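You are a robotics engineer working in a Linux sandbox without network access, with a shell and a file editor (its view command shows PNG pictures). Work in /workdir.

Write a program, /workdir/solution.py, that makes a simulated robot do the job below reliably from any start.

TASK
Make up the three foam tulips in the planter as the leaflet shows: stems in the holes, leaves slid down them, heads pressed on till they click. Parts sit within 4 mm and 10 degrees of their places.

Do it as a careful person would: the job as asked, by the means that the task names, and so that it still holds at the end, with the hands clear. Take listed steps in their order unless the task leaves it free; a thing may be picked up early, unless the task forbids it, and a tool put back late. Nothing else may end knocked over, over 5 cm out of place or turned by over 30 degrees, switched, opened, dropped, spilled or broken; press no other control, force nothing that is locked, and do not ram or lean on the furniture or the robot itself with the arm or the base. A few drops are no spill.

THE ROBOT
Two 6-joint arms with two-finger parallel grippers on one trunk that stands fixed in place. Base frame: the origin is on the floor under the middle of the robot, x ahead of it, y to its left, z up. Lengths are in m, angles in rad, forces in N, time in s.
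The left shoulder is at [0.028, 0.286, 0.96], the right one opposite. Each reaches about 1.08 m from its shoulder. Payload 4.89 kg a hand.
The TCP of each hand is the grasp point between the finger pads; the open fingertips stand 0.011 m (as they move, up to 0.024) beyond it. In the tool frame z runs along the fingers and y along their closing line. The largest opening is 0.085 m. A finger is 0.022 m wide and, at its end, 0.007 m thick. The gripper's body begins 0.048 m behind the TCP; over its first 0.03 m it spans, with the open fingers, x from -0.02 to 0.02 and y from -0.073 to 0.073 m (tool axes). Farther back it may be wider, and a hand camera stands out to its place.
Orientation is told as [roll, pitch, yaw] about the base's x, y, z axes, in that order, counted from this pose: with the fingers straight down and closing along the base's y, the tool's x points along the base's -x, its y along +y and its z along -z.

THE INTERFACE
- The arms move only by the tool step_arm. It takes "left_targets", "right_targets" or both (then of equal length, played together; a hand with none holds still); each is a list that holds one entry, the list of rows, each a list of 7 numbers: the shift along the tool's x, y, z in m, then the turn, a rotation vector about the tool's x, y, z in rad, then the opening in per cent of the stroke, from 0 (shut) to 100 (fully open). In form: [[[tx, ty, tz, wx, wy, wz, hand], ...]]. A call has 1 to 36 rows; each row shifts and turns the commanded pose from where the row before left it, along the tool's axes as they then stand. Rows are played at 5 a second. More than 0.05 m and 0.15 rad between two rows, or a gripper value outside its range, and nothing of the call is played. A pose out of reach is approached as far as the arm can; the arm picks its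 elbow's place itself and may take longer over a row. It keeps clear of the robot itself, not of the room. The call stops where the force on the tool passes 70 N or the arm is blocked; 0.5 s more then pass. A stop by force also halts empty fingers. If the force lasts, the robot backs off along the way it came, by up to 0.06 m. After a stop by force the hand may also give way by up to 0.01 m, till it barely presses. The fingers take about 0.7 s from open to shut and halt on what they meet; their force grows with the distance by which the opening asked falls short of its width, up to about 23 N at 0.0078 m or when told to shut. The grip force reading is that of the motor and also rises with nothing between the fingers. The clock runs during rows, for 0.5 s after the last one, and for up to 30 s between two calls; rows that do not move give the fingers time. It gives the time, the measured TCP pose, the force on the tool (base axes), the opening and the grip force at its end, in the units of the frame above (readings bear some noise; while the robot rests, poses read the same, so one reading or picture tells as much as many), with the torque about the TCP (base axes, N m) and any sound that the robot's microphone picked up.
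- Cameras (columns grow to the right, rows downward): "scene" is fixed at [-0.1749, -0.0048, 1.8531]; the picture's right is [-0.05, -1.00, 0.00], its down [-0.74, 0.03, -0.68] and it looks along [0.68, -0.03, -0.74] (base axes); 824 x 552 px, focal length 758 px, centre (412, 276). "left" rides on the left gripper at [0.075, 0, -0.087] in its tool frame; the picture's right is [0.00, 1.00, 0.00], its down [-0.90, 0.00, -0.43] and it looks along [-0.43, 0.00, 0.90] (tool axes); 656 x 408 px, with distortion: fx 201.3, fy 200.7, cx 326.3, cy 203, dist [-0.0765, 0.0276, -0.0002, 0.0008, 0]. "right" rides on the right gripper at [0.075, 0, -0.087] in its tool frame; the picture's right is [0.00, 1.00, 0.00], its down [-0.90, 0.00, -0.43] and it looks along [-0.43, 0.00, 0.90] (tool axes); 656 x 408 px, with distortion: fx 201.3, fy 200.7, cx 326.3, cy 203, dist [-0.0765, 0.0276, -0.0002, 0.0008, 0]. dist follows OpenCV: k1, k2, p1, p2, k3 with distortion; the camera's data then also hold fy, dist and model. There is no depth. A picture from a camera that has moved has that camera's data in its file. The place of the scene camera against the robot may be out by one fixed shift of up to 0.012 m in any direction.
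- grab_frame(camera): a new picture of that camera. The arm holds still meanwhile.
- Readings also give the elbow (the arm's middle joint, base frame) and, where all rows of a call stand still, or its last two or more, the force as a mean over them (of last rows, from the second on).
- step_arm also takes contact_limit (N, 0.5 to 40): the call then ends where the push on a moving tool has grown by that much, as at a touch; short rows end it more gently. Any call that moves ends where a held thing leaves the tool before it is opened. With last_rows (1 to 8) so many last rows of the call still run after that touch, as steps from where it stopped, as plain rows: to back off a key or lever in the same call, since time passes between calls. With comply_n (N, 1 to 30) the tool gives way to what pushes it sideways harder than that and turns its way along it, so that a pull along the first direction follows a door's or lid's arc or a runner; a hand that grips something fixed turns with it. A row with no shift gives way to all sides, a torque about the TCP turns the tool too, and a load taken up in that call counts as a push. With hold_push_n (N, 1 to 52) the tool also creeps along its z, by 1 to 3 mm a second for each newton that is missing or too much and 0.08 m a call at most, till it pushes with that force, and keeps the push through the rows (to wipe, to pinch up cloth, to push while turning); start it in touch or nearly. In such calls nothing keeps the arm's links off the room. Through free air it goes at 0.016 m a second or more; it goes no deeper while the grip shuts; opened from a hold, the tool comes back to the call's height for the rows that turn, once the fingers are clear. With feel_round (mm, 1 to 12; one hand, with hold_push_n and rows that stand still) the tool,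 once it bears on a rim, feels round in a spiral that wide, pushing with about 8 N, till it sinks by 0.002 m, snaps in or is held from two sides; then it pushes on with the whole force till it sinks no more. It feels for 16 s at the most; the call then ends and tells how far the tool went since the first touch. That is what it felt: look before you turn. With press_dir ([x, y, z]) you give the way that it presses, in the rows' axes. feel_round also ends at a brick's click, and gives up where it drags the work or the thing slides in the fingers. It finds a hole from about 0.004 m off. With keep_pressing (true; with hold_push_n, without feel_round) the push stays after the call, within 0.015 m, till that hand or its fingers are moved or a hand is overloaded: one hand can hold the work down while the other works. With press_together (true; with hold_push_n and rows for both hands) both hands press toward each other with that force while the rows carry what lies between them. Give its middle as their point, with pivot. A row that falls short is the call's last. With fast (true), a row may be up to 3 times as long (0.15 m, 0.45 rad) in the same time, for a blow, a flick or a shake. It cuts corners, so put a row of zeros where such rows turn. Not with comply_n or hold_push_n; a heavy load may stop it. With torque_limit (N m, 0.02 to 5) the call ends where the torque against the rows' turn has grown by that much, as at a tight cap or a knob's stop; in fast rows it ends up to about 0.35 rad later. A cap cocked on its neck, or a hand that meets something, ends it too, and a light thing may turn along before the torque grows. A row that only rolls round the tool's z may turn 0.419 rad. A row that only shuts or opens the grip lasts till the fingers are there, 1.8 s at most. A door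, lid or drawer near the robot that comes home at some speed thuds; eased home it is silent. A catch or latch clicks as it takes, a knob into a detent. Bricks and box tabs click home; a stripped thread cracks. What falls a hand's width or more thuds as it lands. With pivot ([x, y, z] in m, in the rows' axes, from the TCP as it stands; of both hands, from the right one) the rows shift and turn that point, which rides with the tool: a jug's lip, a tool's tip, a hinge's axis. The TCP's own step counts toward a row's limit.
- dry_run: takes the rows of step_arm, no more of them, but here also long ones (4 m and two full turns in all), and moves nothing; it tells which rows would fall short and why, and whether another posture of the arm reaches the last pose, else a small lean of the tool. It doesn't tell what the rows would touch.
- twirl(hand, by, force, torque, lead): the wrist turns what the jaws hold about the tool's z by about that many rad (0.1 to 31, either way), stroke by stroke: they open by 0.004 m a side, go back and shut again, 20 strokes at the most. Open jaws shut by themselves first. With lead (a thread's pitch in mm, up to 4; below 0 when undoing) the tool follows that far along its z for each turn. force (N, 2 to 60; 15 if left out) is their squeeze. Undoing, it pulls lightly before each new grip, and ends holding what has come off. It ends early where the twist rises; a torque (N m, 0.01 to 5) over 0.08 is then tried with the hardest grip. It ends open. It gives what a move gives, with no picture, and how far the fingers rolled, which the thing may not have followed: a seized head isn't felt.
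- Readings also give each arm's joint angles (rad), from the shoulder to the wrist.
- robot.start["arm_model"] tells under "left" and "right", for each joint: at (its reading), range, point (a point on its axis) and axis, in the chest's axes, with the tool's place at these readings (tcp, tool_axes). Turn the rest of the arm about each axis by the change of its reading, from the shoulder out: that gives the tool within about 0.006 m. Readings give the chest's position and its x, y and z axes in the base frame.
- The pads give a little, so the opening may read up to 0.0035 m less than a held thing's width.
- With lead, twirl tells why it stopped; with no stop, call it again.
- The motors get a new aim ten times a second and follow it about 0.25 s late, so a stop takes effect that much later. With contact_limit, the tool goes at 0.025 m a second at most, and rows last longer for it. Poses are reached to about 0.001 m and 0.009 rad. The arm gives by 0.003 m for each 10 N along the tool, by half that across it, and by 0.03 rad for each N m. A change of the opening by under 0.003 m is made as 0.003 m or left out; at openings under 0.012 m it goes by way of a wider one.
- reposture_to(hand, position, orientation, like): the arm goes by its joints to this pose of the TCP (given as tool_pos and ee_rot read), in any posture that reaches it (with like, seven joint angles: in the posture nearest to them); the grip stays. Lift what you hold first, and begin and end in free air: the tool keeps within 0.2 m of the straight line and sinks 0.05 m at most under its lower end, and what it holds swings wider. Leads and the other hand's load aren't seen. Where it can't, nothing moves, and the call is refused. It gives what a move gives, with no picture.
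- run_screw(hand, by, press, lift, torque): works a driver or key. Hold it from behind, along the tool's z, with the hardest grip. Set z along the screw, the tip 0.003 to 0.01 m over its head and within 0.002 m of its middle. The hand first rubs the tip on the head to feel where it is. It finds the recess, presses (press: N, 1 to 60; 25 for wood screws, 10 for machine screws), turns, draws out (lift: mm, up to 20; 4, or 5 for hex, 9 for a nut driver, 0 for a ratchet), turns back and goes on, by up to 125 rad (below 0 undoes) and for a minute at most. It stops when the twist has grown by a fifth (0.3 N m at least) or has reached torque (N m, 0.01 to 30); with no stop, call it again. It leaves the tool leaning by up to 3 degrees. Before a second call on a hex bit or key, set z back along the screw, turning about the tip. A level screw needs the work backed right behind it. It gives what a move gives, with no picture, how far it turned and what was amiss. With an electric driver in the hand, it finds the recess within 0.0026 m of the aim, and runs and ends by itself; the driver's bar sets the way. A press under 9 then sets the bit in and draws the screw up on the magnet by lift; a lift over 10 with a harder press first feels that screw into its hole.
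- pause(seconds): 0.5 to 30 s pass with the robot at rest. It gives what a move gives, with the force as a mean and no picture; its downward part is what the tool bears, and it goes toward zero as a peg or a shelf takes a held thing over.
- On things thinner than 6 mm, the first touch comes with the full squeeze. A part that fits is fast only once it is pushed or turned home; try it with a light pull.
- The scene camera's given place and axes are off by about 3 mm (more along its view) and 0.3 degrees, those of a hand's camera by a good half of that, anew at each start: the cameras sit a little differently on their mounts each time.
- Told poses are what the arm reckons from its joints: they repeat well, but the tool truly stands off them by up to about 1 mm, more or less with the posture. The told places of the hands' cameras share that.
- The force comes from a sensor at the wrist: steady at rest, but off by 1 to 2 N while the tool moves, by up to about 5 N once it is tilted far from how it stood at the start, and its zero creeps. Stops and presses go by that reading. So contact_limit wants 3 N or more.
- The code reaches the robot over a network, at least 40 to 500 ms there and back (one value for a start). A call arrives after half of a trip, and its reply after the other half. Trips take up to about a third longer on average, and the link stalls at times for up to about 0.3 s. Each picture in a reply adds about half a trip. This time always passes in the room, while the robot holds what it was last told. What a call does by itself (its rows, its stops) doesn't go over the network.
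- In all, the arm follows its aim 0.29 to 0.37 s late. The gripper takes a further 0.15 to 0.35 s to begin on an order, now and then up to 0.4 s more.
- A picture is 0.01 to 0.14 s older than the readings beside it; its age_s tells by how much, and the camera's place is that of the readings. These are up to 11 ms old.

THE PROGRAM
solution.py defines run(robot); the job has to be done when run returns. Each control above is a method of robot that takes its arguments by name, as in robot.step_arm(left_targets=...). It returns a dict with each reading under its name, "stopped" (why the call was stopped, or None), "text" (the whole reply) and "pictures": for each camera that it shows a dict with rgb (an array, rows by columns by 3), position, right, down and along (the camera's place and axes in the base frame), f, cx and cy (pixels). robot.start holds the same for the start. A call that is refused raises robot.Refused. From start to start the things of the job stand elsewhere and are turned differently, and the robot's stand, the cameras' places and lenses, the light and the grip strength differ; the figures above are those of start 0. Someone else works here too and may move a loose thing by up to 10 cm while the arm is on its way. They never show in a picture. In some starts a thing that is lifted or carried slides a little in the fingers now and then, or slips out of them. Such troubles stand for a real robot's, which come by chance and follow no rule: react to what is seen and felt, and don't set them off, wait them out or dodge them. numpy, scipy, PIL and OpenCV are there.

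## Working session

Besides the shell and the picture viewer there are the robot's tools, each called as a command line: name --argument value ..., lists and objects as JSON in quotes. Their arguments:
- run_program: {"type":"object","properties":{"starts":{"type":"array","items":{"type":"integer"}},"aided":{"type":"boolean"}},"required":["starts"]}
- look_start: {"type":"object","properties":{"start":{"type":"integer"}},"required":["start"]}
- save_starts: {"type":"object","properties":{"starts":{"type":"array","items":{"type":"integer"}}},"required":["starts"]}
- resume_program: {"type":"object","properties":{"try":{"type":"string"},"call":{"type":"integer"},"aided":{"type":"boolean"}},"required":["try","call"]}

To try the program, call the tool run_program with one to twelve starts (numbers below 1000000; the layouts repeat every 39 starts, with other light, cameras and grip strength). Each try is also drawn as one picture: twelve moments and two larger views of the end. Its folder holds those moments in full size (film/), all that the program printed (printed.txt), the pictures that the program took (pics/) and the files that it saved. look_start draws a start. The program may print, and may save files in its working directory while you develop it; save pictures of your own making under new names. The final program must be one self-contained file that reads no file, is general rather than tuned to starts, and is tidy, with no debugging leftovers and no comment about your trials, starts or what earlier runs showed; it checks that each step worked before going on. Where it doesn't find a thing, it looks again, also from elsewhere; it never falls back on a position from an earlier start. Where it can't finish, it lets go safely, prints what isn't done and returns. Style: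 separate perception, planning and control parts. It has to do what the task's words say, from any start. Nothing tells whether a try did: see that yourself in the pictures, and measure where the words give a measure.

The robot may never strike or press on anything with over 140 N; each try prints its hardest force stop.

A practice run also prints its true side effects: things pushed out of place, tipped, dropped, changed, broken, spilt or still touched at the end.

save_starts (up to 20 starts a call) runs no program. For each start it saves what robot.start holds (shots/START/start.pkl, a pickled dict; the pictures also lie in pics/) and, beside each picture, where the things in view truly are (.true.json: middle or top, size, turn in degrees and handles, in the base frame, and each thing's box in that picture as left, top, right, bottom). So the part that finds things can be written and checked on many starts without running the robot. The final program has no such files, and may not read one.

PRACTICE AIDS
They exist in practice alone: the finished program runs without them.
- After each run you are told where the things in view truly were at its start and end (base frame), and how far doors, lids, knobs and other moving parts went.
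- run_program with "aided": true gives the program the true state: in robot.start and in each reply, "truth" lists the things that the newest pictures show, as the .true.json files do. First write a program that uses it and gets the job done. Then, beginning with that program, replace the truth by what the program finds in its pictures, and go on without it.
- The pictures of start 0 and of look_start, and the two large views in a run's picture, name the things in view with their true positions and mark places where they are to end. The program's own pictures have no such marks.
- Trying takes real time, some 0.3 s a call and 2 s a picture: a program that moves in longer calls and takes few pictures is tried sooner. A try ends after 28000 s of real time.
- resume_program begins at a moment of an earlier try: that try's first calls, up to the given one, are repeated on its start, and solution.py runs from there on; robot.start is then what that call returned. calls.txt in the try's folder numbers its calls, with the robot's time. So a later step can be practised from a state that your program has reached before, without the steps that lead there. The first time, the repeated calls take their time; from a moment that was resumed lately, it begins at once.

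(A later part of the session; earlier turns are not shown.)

```bash
cd /workdir; cat src/3_perception.py | tail -n +331; cat src/5_control.py
```

```text
def fit_planter(views, planter, others):
    return fit(SOIL, planter, views, [8 * MM, 8 * MM, 1e-5, 1e-5, 1e-5, 0.1], others=others)


def calibrate(views, planter, marks):
    """Finds how a hand's camera sits from marks on the planter, and returns the planter's pose.

    `marks` holds (view, point in the planter's frame, pixel where it shows).
    """
    camera = views[0].camera
    spread = np.array([2 * MM] * 3 + [0.2 * DEG] * 3 + [20 * MM, 20 * MM, 0.5 * MM, 0.1])

    def unpack(values):
        values = values * spread
        camera.seat = pose(values[:3], values[3:6])
        return planter @ pose(values[6:9], values[9] * Z)

    def misfit(values):
        place = unpack(values)
        return np.concatenate([(view.project(apply(place, point[None])[0]) - pixel) / 0.3
                               for view, point, pixel in marks] + [values])

    return unpack(least_squares(misfit, np.zeros(10), loss='soft_l1').x)


def hole_marks(views, planter, others):
    """Where each hole shows: by its dark spot, or by the soil's outline once a stem stands in the planter."""
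    marks = []
    for view in views:
        here, quality = fit_planter([view], planter, others)
        for hole in range(3):
            if any(other.name == 'stem' for other in others):
                spot = origin(hole_pose(here @ rise(-2 * MM), hole)) if quality > 0.6 else None
            else:
                spot = find_hole(view, hole_pose(here, hole), others)
            if spot is not None:
                marks.append((view, origin(hole_pose(rise(-2 * MM), hole)), view.project(spot)))
    return marks


def print_on_side(views, planter, others):
    """How much red print shows on the planter's front side, or None if no view shows that side well."""
    along, up = np.meshgrid(np.arange(-0.065, 0.065, 0.001), np.arange(0.012, 0.048, 0.001))
    side = apply(planter, np.stack([along, np.full_like(along, -0.0375), up], -1))
    best, amount = 500, None
    for view in views:
        pixels = view.project(side)
        seen = sample(view.clear * (1 - view.cover(others)), pixels) > 0.99
        corners = pixels[[0, 0, -1, -1], [0, -1, -1, 0]].astype(np.float32)
        area = cv2.contourArea(corners) * seen.mean()
        if (origin(view.place) - side[0, 0]) @ planter[:3, 1] < 0 and seen.mean() > 0.4 and area > best:
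            red = sample(view.chroma[..., 0], pixels)
            best, amount = area, np.percentile((red - cv2.blur(red, (21, 1)))[seen], 92)
    return amount


# --- Loose parts ---------------------------------------------------------------------------------

@functools.cache
def probes(shape):
    """Points spread through a part's body, by colour."""
    rng = np.random.default_rng(0)
    found = {}
    for colour in dict.fromkeys(shape.colours):
        hulls = [hull for hull, own in zip(shape.hulls, shape.colours) if own == colour]
        areas = np.array([hull.area for hull in hulls])
        points = []
        for hull in rng.choice(hulls, 400, p=areas / areas.sum()):
            corners = hull.points[rng.choice(len(hull.points), 3, replace=False)]
            points.append(0.85 * rng.dirichlet([0.5] * 3) @ corners + 0.15 * hull.points.mean(0))
        points, chosen = np.array(points), [0]
        while len(chosen) < 6 + 30 * areas.sum() / sum(hull.area for hull in shape.hulls):
            chosen.append(np.argmax(norm(points[:, None] - points[chosen]).min(1)))
        found[colour] = points[chosen]
    return found


class Search:
    """Looks for one kind of part in a set of views, leaving aside what the `known` things explain."""

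    def __init__(self, name, views, known, table):
        self.name, self.shape, self.views, self.table = name, PARTS[name], views, table
        self.rng = np.random.default_rng(0)
        self.probes = probes(self.shape)
        self.main = max(self.probes, key=lambda colour: len(self.probes[colour]))
        self.leave_aside(known)

    def leave_aside(self, known):
        self.maps = [self._evidence(view, known) for view in self.views]

    def _evidence(self, view, known):
        """For each colour a map: above 0 where the part may show, below 0 where it cannot, else 0."""
        soil = view.cover([Thing('soil', SOIL, thing.place) for thing in known if thing.shape is PLANTER])
        soil = cv2.erode(soil, np.ones((7, 7)))

        def beside(things):
            return (1 - view.cover(things) * (1 - soil)) * (1 - view.cover([t for t in things if t.name in PARTS]))

        telling = view.clear * beside([thing for thing in known if {'cream', self.main} & set(thing.shape.colours)])
        if self.main != 'green':
            telling *= cv2.erode(view.cover([self.table]), np.ones((7, 7)))
        bare, maps = beside(known), {}
        for colour in self.probes:
            # A small piece may be hidden by the main one, whose colour is thus no evidence against it.
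            fits = 2 * np.maximum(cv2.dilate(view.colour(colour), CROSS), 0.5 * view.colour(self.main)) - 1
            maps[colour] = fits * telling * np.where(fits > 0, 1, bare)
        return maps

    def votes(self, places):
        """The evidence at each probe in each view, as an array of poses by views by probes."""
        return np.concatenate([np.stack([sample(maps[colour], view.project(apply(places, points)))
                                         for view, maps in zip(self.views, self.maps)], 1)
                               for colour, points in self.probes.items()], 2)

    def score(self, places):
        return self.votes(places).mean(2).sum(1)

    def support(self, place):
        """The share of the evidence that speaks for a pose."""
        votes = self.votes(place[None])
        return votes.clip(0).sum() / (np.abs(votes).sum() + 5)

    def guesses(self, turns, heights):
        """Poses with these turns and heights of the lowest point, each put under a pixel of the part's colour."""
        points = self.probes[self.main]
        seeds = [(origin(view.place), view.rays(np.argwhere(maps[self.main] > 0.4)[:, ::-1]))
                 for view, maps in zip(self.views, self.maps)]
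        eyes = np.concatenate([np.tile(eye, (len(rays), 1)) for eye, rays in seeds])
        rays = np.concatenate([rays for _, rays in seeds])
        eyes, rays = eyes[rays[:, 2] < -0.2], rays[rays[:, 2] < -0.2]
        if not len(rays):
            return turns[:0]
        pick = self.rng.choice(len(rays), len(turns))
        probe = np.einsum('nij,nj->ni', turns[:, :3, :3], self.rng.choice(points, len(turns)))
        foot = heights - (turns[:, 2, :3] @ np.vstack(self.shape.corners).T).min(1)
        hit = eyes[pick] + rays[pick] * ((foot + probe[:, 2] - eyes[pick, 2]) / rays[pick, 2])[:, None]
        return pose(hit - probe) @ turns

    def improve(self, places, freedom):
        """Shakes each pose about its middle, ever more gently, keeping what scores better."""
        middle = pose(self.shape.middle)
        for scale in (1, 1, 0.7, 0.5, 0.35, 0.25):
            change = self.rng.normal(size=(len(places), 40, 6)) * freedom * scale
            change[:, 0] = 0
            centres = pose(origin(places @ middle))[:, None]
            tries = centres @ pose(change[..., :3], change[..., 3:]) @ inv(centres) @ places[:, None]
            scores = self.score(tries.reshape(-1, 4, 4)).reshape(len(places), -1)
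            places = tries[np.arange(len(places)), scores.argmax(1)]
        return places, scores.max(1)

    def candidates(self, allowed):
        """The best poses, standing or lying, whose middles pass the test `allowed`."""
        count, rng, found = 15000, self.rng, []
        yaws, propped = spin(rng.uniform(0, 2 * np.pi, count)), rng.choice([0, 1, 1, 2], count)
        leans = lean(LYING_TILT[self.name] + propped * rng.normal(0, 12 * DEG, count))
        rolls = spin(np.pi / 2 + propped * rng.normal(0, 30 * DEG, count))
        floors = TABLE_TOP + rng.choice([0] * 5 + [RACK_HEIGHT - 5 * MM, SOIL_HEIGHT - 3 * MM], count)
        for turns, lifts, freedom in ((yaws, rng.uniform(0, 12 * MM, count), [3 * MM] * 3 + [0, 0, 0.3]),
                                      (yaws @ leans @ rolls, propped * rng.exponential(6 * MM, count),
                                       [3 * MM] * 3 + [0.15] * 3)):
            places = self.guesses(turns, floors + lifts)
            places = places[allowed(origin(places @ pose(self.shape.middle)))]
            if len(places):
                places = places[np.argsort(-self.score(places))]
                places, scores = self.improve(self._spread(places[:600], 12 * MM, 30), np.array(freedom))
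                found += list(self._spread(places[np.argsort(-scores)], 25 * MM, 4))
        return found

    def _spread(self, places, apart, most):
        feet, kept = origin(places), []
        for i, foot in enumerate(feet):
            if len(kept) < most and all(norm(foot - feet[k]) > apart for k in kept):
                kept.append(i)
        return places[kept]


def laid_flat(part):
    """The nearest pose in which a part lies on the table."""
    across = np.cross(Z, axis(part.place))
    turn = (LYING_TILT[part.name] - tilt(part.place)) * across / norm(across)
    flat = pose(part.middle, turn) @ pose(-part.middle) @ part.place
    return rise(TABLE_TOP - apply(flat, np.vstack(part.shape.corners))[:, 2].min()) @ flat


def settle(name, place, views, others):
    """The exact pose of a loose part that is near `place`, and the share of its outline found."""
    shape = PARTS[name]
    if tilt(place) > 12 * DEG:
        frame = pose(origin(place @ pose(shape.middle)))
        place, quality = fit(shape, place, views, [8 * MM, 8 * MM, 4 * MM, 0.2, 0.2, 0.3], frame, others)
        if tilt(place) > 20 * DEG:
            flat = laid_flat(Thing(name, shape, place))
            if norm(apply(flat - place, shape.cloud)).max() > 3.5 * MM:
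                return place, quality
            return fit(shape, flat, views, [4 * MM, 4 * MM, 1e-5, 1e-5, 1e-5, 0.1], frame, others)
    upright = at(origin(place), spin(heading(place)))
    return fit(shape, upright, views, [8 * MM, 8 * MM, 4 * MM, 1 * DEG, 1 * DEG, 0.3], others=others)


def fit_loose(view, part, others):
    """The pose of a loose part from a close view of where it was, and the share of its outline found."""
    if is_lying(part.place):
        freedom = [4 * MM, 4 * MM, 0.1 * MM, 0.2 * DEG, 0.2 * DEG, 8 * DEG]
    else:
        freedom = [4 * MM, 4 * MM, 0.5 * MM, 1 * DEG, 1 * DEG, 8 * DEG if part.name == 'leaf' else 1e-5]
    return fit(part.shape, part.place, [view], freedom, pose(part.middle), others, reach=8)


def is_possible(part, others):
    """Whether a part rests on something and lies within nothing."""
    cloud = part.cloud
    gaps = {other: other.shape.distance(apply(inv(other.place), cloud)) for other in others}
    borne = any(gap.min() < 4 * MM for other, gap in gaps.items() if other.name not in PARTS)
    within = any((gap < (2 if other.name in PARTS else -1) * MM).mean() > 0.3 for other, gap in gaps.items())
    lowest = cloud[:, 2].min() - TABLE_TOP
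    return lowest > -5 * MM and (lowest < 5 * MM or borne) and not within


def find_parts(name, views, known, table, allowed, most):
    """Up to `most` parts of one kind on the table, leaving aside the `known` things. Doubtful ones come last."""
    shape, found, fits = PARTS[name], [], []
    search = Search(name, views, known, table)
    for least in (0.6, 0.6, 0.6, 0.5, 0.38):
        if len(found) < most:
            fits += [settle(name, place, views, known + found)
                     for place in search.candidates(allowed) if search.support(place) > 0.5]
        while len(found) < most:
            fits = [entry for entry in fits if is_possible(Thing(name, shape, entry[0]), known + found)]
            ratings = [quality * search.support(place) for place, quality in fits]
            if max(ratings, default=0) < least:
                break
            found.append(Thing(name, shape, fits[np.argmax(ratings)][0]))
            log('  cand', name, least, max(ratings), found[-1]) #DEBUG
            search.leave_aside(known + found)
    return found


def presence(view, thing, others):
    """The share of a thing that shows in its own colours where it is believed to be; None if it is hardly in view."""
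    colours, points = list(probes(thing.shape)), max(probes(thing.shape).values(), key=len)
    if thing.shape is PLANTER:
        colours, points = ['soil'], SOIL.cloud[::12] * (0.9, 0.8, 1)
    points = apply(thing.place, points)
    pixels = view.project(points)[None]
    seen = (sample(view.clear, pixels)[0] > 0.99) & (norm(points - origin(view.place)) < 0.45)
    seen[seen] = ~view.hides(points[seen], others)
    if seen.mean() < 0.3:
        return None
    fits = cv2.dilate(np.max([view.colour(colour) for colour in colours], axis=0), np.ones((5, 5)))
    return (sample(fits, pixels)[0][seen] > 0.5).mean()


# --- Parts in the hand and in the planter --------------------------------------------------------

def fit_held(view, part, gap, downs):
    """The pose of a part in the fingers, and the share of its outline found.

    One picture says little of how far away the part is, so that is kept unless it fits better
    slid along one of the directions `downs`. How far a stem has slid does not show and has to be felt.
    """
    shape, tool = part.shape, view.own[0].place
    if part.name == 'stem':
        pivot = part.place @ rise((inv(part.place) @ tool)[2, 3])
        freedom = [0.4 * MM, 1.2 * MM, 0.1 * MM, 1.2 * DEG, 1.5 * DEG, 1e-5]
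        return fit(shape, part.place, [view], freedom, pivot, reach=8)
    if part.name in HEADS:
        shape = squashed(shape, tool[:3, 1] @ part.place[:3, :3], gap + 0.5 * MM)
    freedom, fits = [2 * MM, 2 * MM, 0.1 * MM] + [4 * DEG if part.name == 'leaf' else 1 * DEG] * 3, []
    for slide in [0 * Z] + [length * MM * down for down in downs for length in range(-9, 25, 3) if length]:
        start = pose(slide) @ part.place
        sight = Rotation.align_vectors([origin(start) - origin(view.place)], [Z])[0].as_rotvec()
        place, quality = fit(shape, start, [view], freedom, pose(origin(start), sight), reach=8)
        fits.append((quality - norm(origin(place) - origin(start)) / (18 * MM) - 0.055 * slide.any(), place, quality))
    return max(fits, key=first)[1:]


def fit_planted(views, part, mouth, others):
    """The pose of a part in the planter: a stem leans a little in its hole, and a leaf turns and slides on it."""
    if part.name != 'leaf':
        freedom = [0.5 * MM, 0.5 * MM, 0.4 * MM, 2 * DEG, 2 * DEG, 1e-5]
        return fit(part.shape, part.place, views, freedom, mouth @ rise(-18 * MM), others, reach=8)
    freedom, best = [0.7 * MM, 0.7 * MM, 2 * MM, 1 * DEG, 1 * DEG, 10 * DEG], (None, -1)
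    for turn in np.array([0, -12, 12, -25, 25, -40, 40, -55, 55, -72, 72, 90]) * DEG:
        if best[1] < 0.78:
            best = max(best, fit(part.shape, part.place @ spin(turn), views, freedom, mouth, others, reach=8),
                       key=lambda entry: entry[1])
    return best


# =============================================================================
# Control
# =============================================================================

TOUCH = 3.5        # N
FIRM_GRIP = 6      # N


class Setback(Exception):
    """Something did not go as planned."""


class Arm:
    """One arm with its gripper and its camera."""

    def __init__(self, robot, side):
        self.robot, self.side = robot, side
        self.model, self.camera = ArmModel(robot.start, side), Camera()
        self.opening, self.load = STROKE, None
        self.calibrated = False
        self.clicks = 0
        self.read(robot.start)

    def read(self, reply):
        turn = Rotation.from_euler('xyz', reply[f'{self.side}_ee_rot']).as_rotvec()
        self.tool = pose(reply[f'{self.side}_tool_pos'], turn) @ DOWN
        self.joints = np.array(reply[f'{self.side}_joint angles'])[self.model.used]
        self.gap, self.squeeze = reply[f'{self.side}_finger_gap'], reply[f'{self.side}_grip_force']
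        self.clicks += any(word in str(reply.get('heard')) for word in ('snap', 'click'))

    @property
    def held(self):
        """The load, in the base frame."""
        return Thing(self.load.name, self.load.shape, self.tool @ self.load.place)

    def command(self, poses, openings, **options):
        """Leads the tool through poses, one a row. Returns why it was stopped, or None."""
        steps = inv(np.concatenate([[self.tool], poses[:-1]])) @ poses
        rows = np.column_stack([origin(steps), turn_of(steps), np.broadcast_to(100 * openings / STROKE, len(steps))])
        try:
            reply = self.robot.step_arm(**{f'{self.side}_targets': [rows.tolist()]}, **options)
        except self.robot.Refused as refusal:
            raise Setback(f'a move was refused: {refusal}') from refusal
        self.read(reply)
        log_move(self, poses[-1], reply, len(poses), options) #DEBUG
        return reply['stopped']

    def play(self, poses, **options):
        """Moves through any number of poses. Returns whether a touch, if asked for, stopped it."""
        for begin in range(0, len(poses), 36):
            stopped = self.command(poses[begin:begin + 36], self.opening, **options)
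            if stopped and not (options and 'force' in stopped):
                raise Setback(f'a move was {stopped.split(";")[0]}')
            if stopped:
                return True
        return False

    def follow(self, legs, step=45 * MM):
        """Moves through free air along legs of poses, slowing at the corners."""
        rows, here = [], self.tool
        for leg in legs:
            rows.append(paced(np.concatenate([[here], leg]), step, 0.135, eased=True))
            here = leg[-1]
        for path in (np.concatenate([*rows, [here]]), None):
            self.play(between(self.tool, here, 3) if path is None else path)
            miss = norm(origin(self.tool) - origin(here))
            if miss < 4 * MM:
                return
            if miss > 25 * MM:
                break
        raise Setback(f'the {self.side} arm fell short of its goal')

    def move(self, goal):
        self.follow([goal[None]], 25 * MM)

    def line_up(self, goal, tip=0 * Z):
        """Makes small moves till the point `tip` of the tool frame is just where `goal` has it."""
        for _ in range(3):
            if norm((apply(self.tool, tip[None]) - apply(goal, tip[None]))[0] * (1, 1, 0.5)) > 0.6 * MM:
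                self.move(goal)

    def feel(self, goal, limit=TOUCH, step=2 * MM):
        """Moves slowly toward a pose till the push has grown by `limit`. Returns whether it was stopped."""
        return self.play(paced(np.array([self.tool, goal]), step, 0.03), contact_limit=limit)

    def grip(self, opening, gently=False):
        """Sets the fingers, if need be in small steps so that they do not knock a light thing over."""
        if opening != self.opening:
            count = max(int(abs(opening - self.opening) / (4 * MM)), 1) if gently else 1
            openings = np.append(np.linspace(self.opening, opening, count + 1)[1:], opening)
            self.opening = opening
            if self.command(np.array([self.tool] * len(openings)), openings):
                self.command(np.array([self.tool] * 2), opening)

    def hold(self):
        """Tightens a slack grip. Returns whether there is something between the fingers."""
        for _ in range(2):
            if self.squeeze < FIRM_GRIP:
                self.grip(self.opening - 4 * MM if self.opening > 16 * MM else 0)
        return self.gap > 2 * MM and self.squeeze > 1

    def release(self, opening):
        """Lets go and draws the fingers back."""
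        self.load = None
        self.grip(opening)
        self.move(self.tool @ rise(-60 * MM))

    def retake(self, load):
        """Shuts the fingers, and holds a load again if it has clung to one of them."""
        self.grip(squeeze_for(load.name, load.width))
        if self.hold():
            self.load, load.failures = load, load.failures + 1

    def take_picture(self):
        return self.robot.grab_frame(camera=self.side)['pictures'][self.side]

    def view(self, picture, *loads):
        return View(picture, self.camera, [Thing('hand', gripper(self.gap), self.tool), *loads])
```

```bash
cd /workdir; cat src/1_geometry.py src/2_kit.py; cat dev/shim.py dev/rec.py
```

```text
"""Make up three foam tulips in their planter, as the leaflet shows.

The parts of this file, in order: geometry, the kit and the hand, perception,
planning, control, and the job that ties them together. Poses are 4x4 matrices
in the base frame and may be stacked; lengths are in m and angles in rad.
"""
import contextlib
import functools
import itertools
import operator
from dataclasses import dataclass

import cv2
import numpy as np
from scipy.optimize import least_squares
from scipy.spatial import ConvexHull, cKDTree
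from scipy.spatial.transform import Rotation

# =============================================================================
# Geometry
# =============================================================================

MM = 0.001
DEG = np.pi / 180
X, Y, Z = np.eye(3)
inv = np.linalg.inv
norm = functools.partial(np.linalg.norm, axis=-1)
first = operator.itemgetter(0)


def pose(position=(0, 0, 0), turn=(0, 0, 0)):
    """The pose with this position and rotation vector."""
    position, turn = np.broadcast_arrays(np.asarray(position, float), np.asarray(turn, float))
    stack = position.shape[:-1]
    out = np.zeros(stack + (4, 4))
    out[..., :3, :3] = Rotation.from_rotvec(turn.reshape(-1, 3).copy()).as_matrix().reshape(stack + (3, 3))
    out[..., :3, 3] = position
    out[..., 3, 3] = 1
    return out


def rise(height):
    return pose(np.multiply.outer(height, Z))


def spin(angle):
    return pose(turn=np.multiply.outer(angle, Z))


def lean(angle):
    return pose(turn=np.multiply.outer(angle, Y))


def origin(place):
    return place[..., :3, 3]


def axis(place):
    return place[..., :3, 2]


def heading(place):
    return np.arctan2(place[..., 1, 0], place[..., 0, 0])


def tilt(place):
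    return np.arccos(np.clip(place[..., 2, 2], -1, 1))


def is_lying(place):
    return tilt(place) > 25 * DEG


def turn_of(place):
    """The rotation vector of a pose."""
    vectors = Rotation.from_matrix(place[..., :3, :3].reshape(-1, 3, 3)).as_rotvec()
    return vectors.reshape(place.shape[:-2] + (3,))


def at(position, place):
    """A pose turned like `place` that stands at `position`."""
    return pose(position - origin(place)) @ place


def apply(place, points):
    return points @ np.swapaxes(place[..., :3, :3], -1, -2) + place[..., None, :3, 3]


def wrap(angle, period=2 * np.pi):
    return (angle + period / 2) % period - period / 2


def ramp(value, low, high):
    """0 at `low`, rising evenly to 1 at `high`."""
    return np.clip((value - low) / (high - low), 0, 1)


def between(start, end, count):
    """`count` poses on the straight way from `start` to `end`, the last one being `end`."""
    share = np.arange(1, count + 1)[:, None] / count
    step = inv(start) @ end
    return start @ pose(share * origin(step), share * turn_of(step))


def paced(path, step, turn, eased=False):
    """Poses along a path, its first left out, at most `step` and `turn` apart. Eased, they crowd at both ends."""
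    moves = inv(path[:-1]) @ path[1:]
    times = np.append(0, np.cumsum(np.maximum(norm(origin(moves)) / step, norm(turn_of(moves)) / turn) + 1e-9))
    marks = np.linspace(0, 1, int(times[-1] * (1.5 if eased else 1)) + 2)[1:]
    marks = times[-1] * (marks ** 2 * (3 - 2 * marks) if eased else marks)
    index = np.searchsorted(times, marks).clip(1, len(moves)) - 1
    share = ((marks - times[index]) / np.diff(times)[index])[:, None]
    return path[index] @ pose(share * origin(moves[index]), share * turn_of(moves[index]))


class Shape:
    """A rigid body made of convex pieces, each given as (colour, corner points in mm)."""

    def __init__(self, pieces, spacing=5 * MM):
        self.colours = np.array([colour for colour, _ in pieces])
        self.corners = [np.asarray(corners, float) * MM for _, corners in pieces]
        self.hulls = [ConvexHull(corners) for corners in self.corners]
        faces = [np.unique(hull.equations.round(5), axis=0) for hull in self.hulls]
        self.faces = np.vstack(faces)
        self.first_face = np.cumsum([0] + [len(f) for f in faces[:-1]])
        self.spacing = spacing
        every = np.vstack(self.corners)
        self.middle = (every.min(0) + every.max(0)) / 2
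        self.radius = norm(every - self.middle).max()

    def cloud(self):
        """Points spread over the surface."""
        points = []
        for hull in self.hulls:
            for triangle in hull.points[hull.simplices]:
                steps = int(1.5 * norm(triangle - np.roll(triangle, 1, 0)).max() / self.spacing) + 1
                i, j = np.triu_indices(steps + 1)
                points.append(np.column_stack([i, j - i, steps - j]) / steps @ triangle)
        points = np.vstack(points)
        points = points[np.argsort(-norm(points - self.middle))]
        return points[np.unique(np.round(points / self.spacing), axis=0, return_index=True)[1]]

    def distance(self, points):
        """How far points lie outside the body at least (negative inside)."""
        heights = self.faces[:, :3] @ points.T + self.faces[:, 3:]
        return np.min([part.max(0) for part in np.split(heights, self.first_face[1:])], axis=0)

    def hits(self, start, rays):
        """At what multiple of each ray it enters each piece (inf where it misses)."""
        slope = rays @ self.faces[:, :3].T
        crossing = -(self.faces[:, :3] @ start + self.faces[:, 3]) / np.where(slope == 0, 1e-12, slope)
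        enter = np.maximum.reduceat(np.where(slope < 0, crossing, 0), self.first_face, axis=1)
        leave = np.minimum.reduceat(np.where(slope < 0, np.inf, crossing), self.first_face, axis=1)
        return np.where(enter < leave, enter, np.inf)


def box(xs, ys, zs):
    return np.array(list(itertools.product(xs, ys, zs)), float)


def lathe(profile, centre=(0, 0), sides=16):
    """The corners of a round body with the profile [(radius, height), ...]."""
    angles = np.arange(sides) * 2 * np.pi / sides
    return np.array([(centre[0] + r * np.cos(a), centre[1] + r * np.sin(a), z) for r, z in profile for a in angles])


def rounded_box(length, width, corner, zs):
    return np.vstack([lathe([(corner, z) for z in zs], (sx * (length / 2 - corner), sy * (width / 2 - corner)))
                      for sx in (-1, 1) for sy in (-1, 1)])


def prism(outline_yz, half_width):
    return np.array([(x, y, z) for x in (-half_width, half_width) for y, z in outline_yz], float)


@dataclass(eq=False)
class Thing:
    name: str
    shape: Shape
    place: np.ndarray

    @property
    def middle(self):
        return apply(self.place, self.shape.middle[None])[0]

    @property
    def cloud(self):
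        return apply(self.place, self.shape.cloud)


# =============================================================================
# The kit and the hand. A thing's frame stands at the middle of its foot, z up.
# =============================================================================

TABLE_TOP = 0.72
TABLE_SIZE = (0.94, 0.44)
RACK_HEIGHT = 32 * MM
SOIL_HEIGHT = 56 * MM
HOLE_SPACING = 50 * MM
HOLE_DEPTHS = (48 * MM, 28 * MM, 48 * MM)
HEAD_SWAYS = (4 * MM, 7.5 * MM, 4 * MM)    # how far the play in each hole lets the top of a tulip lean
STEM_LENGTH = 140 * MM
HEAD_HEIGHT = 59 * MM
HEAD_SOCKET = 14 * MM

BLADE = np.array([  # rows of one edge, the midrib and the other edge, from the root to the tip
    [(7.4, 0.5, 12.6), (8.0, 0, 12.6), (7.2, -0.5, 12.6)],
    [(6.5, 5.4, 22.2), (8.8, 0, 21.8), (5.7, -5.0, 22.3)],
    [(6.9, 8.0, 32.0), (10.6, 0, 31.1), (6.6, -7.8, 32.1)],
    [(8.4, 9.4, 42.0), (13.3, 0, 40.3), (9.1, -9.6, 41.7)],
    [(11.3, 9.7, 52.1), (17.0, 0, 49.6), (13.3, -10.4, 51.2)],
    [(14.8, 9.1, 60.0), (20.5, 0, 57.0), (17.6, -10.2, 58.5)],
    [(19.5, 7.5, 67.5), (24.7, 0, 64.4), (22.6, -8.9, 65.6)],
    [(24.2, 5.2, 72.6), (28.2, 0, 69.9), (26.8, -6.5, 70.8)],
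    [(30.5, 0.4, 74.7), (31.1, 0, 74.3), (30.7, -0.5, 74.6)]])
BLOOM = [(6.5, 13), (10.1, 15.5), (14.7, 20.5), (17.1, 27), (17.3, 35), (16.5, 44), (14, 53), (11, 58.5)]

PARTS = {
    'stem': Shape([('green', lathe([(2.4, 0), (3, 1), (3, 126)])),
                   ('pale', lathe([(3, 126), (3, 135.5), (2.3, 138.5), (0.9, 140)]))], 4 * MM),
    'leaf': Shape([('green', lathe([(6.9, 0), (6.9, 25.5)]))]
                  + [('green', BLADE[i:i + 2].reshape(-1, 3) * (side, side, 1))
                     for side in (1, -1) for i in range(len(BLADE) - 1)], 4 * MM),
    **{colour: Shape([('green', lathe([(6.2, 0), (6.2, 14)])), (colour, lathe(BLOOM))])
       for colour in ('pink', 'yellow', 'white')}}
HEADS = ('pink', 'yellow', 'white')
LYING_TILT = {'stem': 90 * DEG, 'leaf': 87 * DEG, **dict.fromkeys(HEADS, 97 * DEG)}


def squashed(shape, direction, width):
    """A soft shape as it looks when it is squeezed to `width` along a direction."""
    give = max(0, 1 - width / np.ptp(np.vstack(shape.corners) @ direction))
    return Shape([(colour, (corners - give * np.outer((corners - shape.middle) @ direction, direction)) / MM)
                  for colour, corners in zip(shape.colours, shape.corners)])


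TABLE = Shape([('table', box((-470, 470), (-220, 220), (-20, 0)))])
PLANTER = Shape([('cream', rounded_box(164, 74, 6, (0, 56)))], 7 * MM)
SOIL = Shape([('soil', rounded_box(155, 65, 4, (56.5, 57)))])
RACK = Shape([('wood', box((-84, 84), (-28, 28), (0, 32)))], 7 * MM)
BOARD = Shape([('wood', box((-84, 84), (-35, 35), (0, 10)))]
              + [('wood', box((x - 3, x + 3), (-3, 3), (10, 26))) for x in (-56, 0, 56)], 7 * MM)
LEAFLET = Shape([('cream', prism([(0, 0), (153, 265), (193, 0)], 210))], 12 * MM)

# What the leaflet shows. The planter's x runs from left to right as seen from its printed side,
# its holes are counted that way, and turns are counted from it.
STEPS = [(name, hole) for name in ('stem', 'leaf') for hole in (0, 2, 1)] + [('pink', 0), ('white', 2), ('yellow', 1)]
LEAF_TURN = 64 * DEG

STROKE = 85 * MM
PAD_LENGTH = 37.5 * MM
DOWN = lean(np.pi)


def fingertip(gap):
    """How far the fingertips stand beyond the TCP at this opening."""
    swing = np.arcsin(gap / (2 * 57.5 * MM) - np.sin(5.7 * DEG))
    return 11 * MM + 57.5 * MM * (np.cos(swing) - np.cos(39.8 * DEG))


def gripper(gap):
    """The hand's shape in the tool frame at this opening."""
    return _gripper(round(gap / MM))


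@functools.cache
def _gripper(gap):
    inner, tip = gap / 2, fingertip(gap * MM) / MM
    finger = [prism([(inner, tip), (inner + 7, tip), (inner + 9, tip - 38), (inner, tip - 38)], 11),
              prism([(inner + 7, tip - 17), (inner + 13, tip - 22), (inner + 32, tip - 48), (inner + 30, tip - 56),
                     (inner + 4, tip - 50), (inner + 4, tip - 38)], 13.5),
              prism([(inner + 4, tip - 41), (inner + 12, tip - 37), (inner + 20, tip - 44), (21, -81), (7, -75)], 19.5),
              prism([(inner + 32, tip - 47), (inner + 19, tip - 52), (30, -88), (62 + inner * 0.27, -63 - inner * 0.4),
                     (58, -58 - inner * 0.8)], 13.5)]
    body = [prism([(-13, -70), (13, -70), (38, -80), (38, -100), (-38, -100), (-38, -80)], 30),
            prism([(-14, -50), (14, -50), (20, -75), (-20, -75)], 18),
            lathe([(44, -100), (44, -250)], sides=8),
            box((-64, -30), (-24, 24), (-145, -88))]
    camera = [box((40, 80), (-8, 8), (-128, -102)), box((62, 102), (-15, 15), (-120, -82))]
    return Shape([('hand', piece * (1, side, 1)) for piece in finger for side in (1, -1)]
                 + [('hand', piece) for piece in body + camera], 12 * MM)




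# ---- development only -------------------------------------------------------
import pickle, time, traceback
REC = dict(pics=[], truth=[]); LOG = []; STATE = dict(truth=[], calls=0, clock=0, last={})
TRUE = {'stem': ('tulip stem', .07), 'leaf': ('tulip leaf sleeve', .0375), 'planter': ('tulip planter', .029), 'rack': ('stem rack', .016),
        'leaflet': ('leaflet', None), 'board': ('board', .013), **{h: ('tulip head', .03) for h in HEADS}}


def fmt(x):
    if isinstance(x, Thing):
        name, h = TRUE[x.name]; m = x.middle if h is None else origin(x.place @ rise(h))
        T = [t for t in STATE['truth'] if name in t['name']]
        if not T: return '<%s %s t%d y%d>' % (x.name, fmt(m * 1e3), tilt(x.place) / DEG, heading(x.place) / DEG)
        t = min(T, key=lambda t: norm(np.subtract(t['centre'], m)))
        y = ' y%.1f' % wrap(heading(x.place) / DEG - t['yaw'], 360 if x.name == 'planter' else 180) if x.name in ('leaf', 'planter', 'leaflet') and t['tilt'] < 20 else ''
        return '<%s e%s t%.1f/%.1f%s>' % (x.name, fmt((m - t['centre']) * 1e3), tilt(x.place) / DEG, t['tilt'], y)
    if isinstance(x, np.ndarray): return '[' + ' '.join('%.1f' % v for v in x.ravel()) + ']'
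    if isinstance(x, (float, np.floating)): return '%.2f' % x
    return str(x)


def log(*a): LOG.append('%3d p%-2d %s' % (STATE['calls'], len(REC['pics']) - 1, ' '.join(map(fmt, a))))


def log_move(arm, goal, reply, n, options):
    log('    mv', n, options.get('contact_limit', ''), 'e', (origin(arm.tool) - origin(goal)) / MM, norm(turn_of(inv(goal) @ arm.tool)) / DEG, 'F', np.array(reply[arm.side + '_wrist_force']),
        'gap', arm.gap / MM, reply[arm.side + '_grip_force'], 't', reply['clock'], (reply['stopped'] or '')[:75], reply.get('heard') or '')


def log_presence(view, bench):
    log('  pres', *['%s:%s' % (t.name[:2], fmt(p)) for t in bench.things([bench.leaflet]) for p in [presence(view, t, bench.things([t]))] if p is not None])


def log_held(job, view, part, quality, share):
    REC['pics'][-1].update(prior=job.arm.load.place.copy(), held=part.place.copy(), name=part.name)
    log('  held', quality, share, job.arm.gap / MM, part, 'd', (origin(part.place) - origin(job.arm.held.place)) / MM)


def log_end(job):
    b = job.bench
    if b and not STATE.get('ended'):
        STATE['ended'] = 1
        for (n, h), p in b.fitted.items(): log('END', n, h, Thing(n, p.shape, b.seat(n, h)), b.error(p, h)[0] / MM, b.error(p, h)[1] / DEG, (n, h) not in job.presses)


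FAULTS = dict(slide=0, drop=0, moved=0)
RNG = np.random.default_rng(int(time.time() * 1e6) % 2 ** 32)
_pick, _track = Job.pick, Job.track


def pick(job, grasp):
    STATE['slide'] = 0; STATE['drop'] = -1
    if RNG.random() < FAULTS['slide']:
        s = STATE['slide'] = RNG.uniform(5, 21) * MM; grasp.tool = rise(s) @ grasp.tool; log('FAULT slide', s / MM)
        if is_lying(grasp.part.place): grasp.tool = rise(-s) @ grasp.tool; STATE['slide'] = 0
    elif RNG.random() < FAULTS['drop']:
        STATE['drop'] = RNG.choice([0, 1, 1, 1]); log('FAULT drop', STATE['drop'])
    elif RNG.random() < FAULTS['moved']:
        a = RNG.uniform(0, 6.28); d = pose(RNG.uniform(.015, .1) * np.array([np.cos(a), np.sin(a), 0])); log('FAULT moved', origin(d) / MM)
        grasp.tool = d @ grasp.tool; grasp.part.place = d @ grasp.part.place
    _pick(job, grasp)


def track(job, view):
    arm = job.arm
    if STATE.get('slide'): arm.load.place = arm.load.expected = inv(arm.tool) @ rise(STATE['slide']) @ arm.tool @ arm.load.place; REC['pics'][-1]['slide'] = STATE['slide']; STATE['slide'] = 0
    _track(job, view)
    if STATE.get('drop') == 0:
        STATE['drop'] = -1; o = arm.opening; arm.grip(opening_for(arm.load.width)); arm.grip(o)
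    elif STATE.get('drop') == 1: STATE['drop'] = 2


def command(arm, poses, openings, **options):
    if STATE.get('drop') == 2 and arm.load and len(poses) > 8 and not options:
        STATE['drop'] = -1; k = RNG.integers(0, int(len(poses) * .6)); openings = np.full(len(poses), float(openings)); openings[k:k + 3] = opening_for(arm.load.width); log('FAULT dropping', k, len(poses))
    return _command(arm, poses, openings, **options)


def fit_load(job):
    if RNG.random() < FAULTS['moved'] / 4:
        a = RNG.uniform(0, 6.28); d = pose(RNG.uniform(.01, .06) * np.array([np.cos(a), np.sin(a), 0])); log('FAULT planter', origin(d) / MM)
        job.bench.move_planter(d @ job.bench.planter.place @ spin(RNG.normal() * .1))
    _fit_load(job)


_command, _fit_load = Arm.command, Job.fit_load
Job.pick, Job.track, Arm.command, Job.fit_load = pick, track, command, fit_load


class Tap:
    def __init__(s, robot):
        s.r = robot; s.start = robot.start; s.Refused = robot.Refused; s.job = None; s.note(robot.start)
        REC['start'] = {k: v for k, v in robot.start.items() if k != 'pictures'}

    def note(s, r):
        for c, p in (r.get('pictures') or {}).items():
            p = dict(p); p['png'] = cv2.imencode('.png', p.pop('rgb'))[1]; p.update(side=c, truth=r.get('truth'), call=STATE['calls'])
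            j = s.job
            if j:
                for a in j.arms:
                    if a.side == c: p.update(tool=a.tool, gap=a.gap, seat=a.camera.seat, cast=a.camera.cast)
                if j.bench: p['things'] = [(t.name, t.place.copy()) for t in [j.bench.table] + j.bench.things()]; p['fitted'] = list(j.bench.fitted)
                if j.arm and j.arm.load: p['load'] = (j.arm.load.name, j.arm.load.place.copy(), j.arm.load.width)
            REC['pics'].append(p)
        if r.get('truth') and r.get('pictures'):
            new = r['truth']; old = [t for t in STATE['truth'] if not any(u['name'] == t['name'] and norm(np.subtract(u['centre'], t['centre'])) < .012 for u in new)]
            STATE['truth'] = new + (old if not (s.job and s.job.bench and s.job.bench.surveyed) else [])

    def __getattr__(s, name):
        def call(**kw):
            STATE['calls'] += 1; r = getattr(s.r, name)(**kw); s.note(r); return r
        return call


def run(robot):
    tap = Tap(robot); t0 = time.time()
    try:
        tap.job = Job(tap); tap.job.run()
    except BaseException as e:
        log('EXC', traceback.format_exc()); print('EXC', repr(e)[:200])
    finally:
        log('real', time.time() - t0, 'cpu', time.process_time())
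        open('log.txt', 'w').write('\n'.join(LOG) + '\n'); pickle.dump(REC, open('rec.pkl', 'wb'))
from lib import *
SH={'table':TABLE,'leaflet':LEAFLET,'planter':PLANTER,'rack':RACK,'board':BOARD,**PARTS}
class FakeArm:
    def __init__(s,st,side):
        s.model=ArmModel(st,side); s.tool=tool_of(st,side); s.joints=np.array(st[side+'_joint angles'])[s.model.used]; s.gap=.085; s.side=side; s.load=None
    def goto(s,T,q=None):
        s.tool=T; s.joints=s.model.solve(T[None])[0][0] if q is None else q
class Rec:
    def __init__(s,d):
        d=glob.glob('/workdir/runs/'+d)[0]; s.r=pickle.load(open(d+'/rec.pkl','rb')); s.pics=s.r['pics']; s.start=s.r['start']; s.cams={c:Camera() for c in('scene','left','right')}
    def view(s,i,own=True):
        p=s.pics[i]; p['rgb']=cv2.imdecode(p['png'],1); c=p['side']; cam=s.cams[c]
        if own and c!='scene':
            q=[q for q in s.pics if q['side']==c][-1]
            if 'seat' in q: cam.seat=q['seat']; cam.cast=q['cast']
        hand=[] if c=='scene' else [Thing('hand',gripper(p.get('gap',.085)),p['tool'] if 'tool' in p else tool_of(s.start,c))]
        v=View(p,cam,hand); v.p=p; return v
    def bench(s,i):
        p=s.pics[i]; T=[Thing(n,SH[n],P) for n,P in p['things']]; B=Bench(T[0].place,T[1].place,T[2].place); k=len(p['fitted'])
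        rest=T[3:len(T)-k]; B.holders=[t for t in rest if t.name in('rack','board')]; B.loose=[t for t in rest if t.name in PARTS]
        B.fitted=dict(zip(p['fitted'],T[len(T)-k:])); B.surveyed=True; return B
    def planner(s,i):
        p=s.pics[i]; w=p['side']; o='left' if w=='right' else 'right'; A={k:FakeArm(s.start,k) for k in(w,o)}
        q=A[o].model.parked; A[o].goto(A[o].model.tools(q[None])[0],q); A[w].goto(p['tool']); A[w].gap=p['gap']
        return Planner(A[w],A[o],s.bench(i))
def why(P,tool,gap,close=()):
    q,st=P.model.solve(tool[None]); hand=gripper(gap); out={'strain':round(float(st[0]),1),'all':round(float(P.clearance(tool[None],q,gap,close)[0])*1e3,1)}
    out['floor']=round((apply(tool,np.vstack(hand.corners))[:,2].min()-TABLE_TOP)*1e3,1)
    balls=P.model.balls(q)[0]
    for t in P.bench.things():
        pts=apply(inv(tool),t.cloud); d=hand.distance(pts); b=(cKDTree(t.cloud).query(balls)[0]-P.model.ball_radii).min()
        if d.min()<.012: out[t.name+'@']=(round(d.min()*1e3,1),np.round(pts[d.argmin()]*1e3).tolist())
        if b<.025: out[t.name+'_arm']=round(b*1e3)
    out['trunk']=round(float((TRUNK.distance(balls[8:])-P.model.ball_radii[8:]).min())*1e3)
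    return {k:(float(v) if isinstance(v,np.floating) else v) for k,v in out.items()}
```

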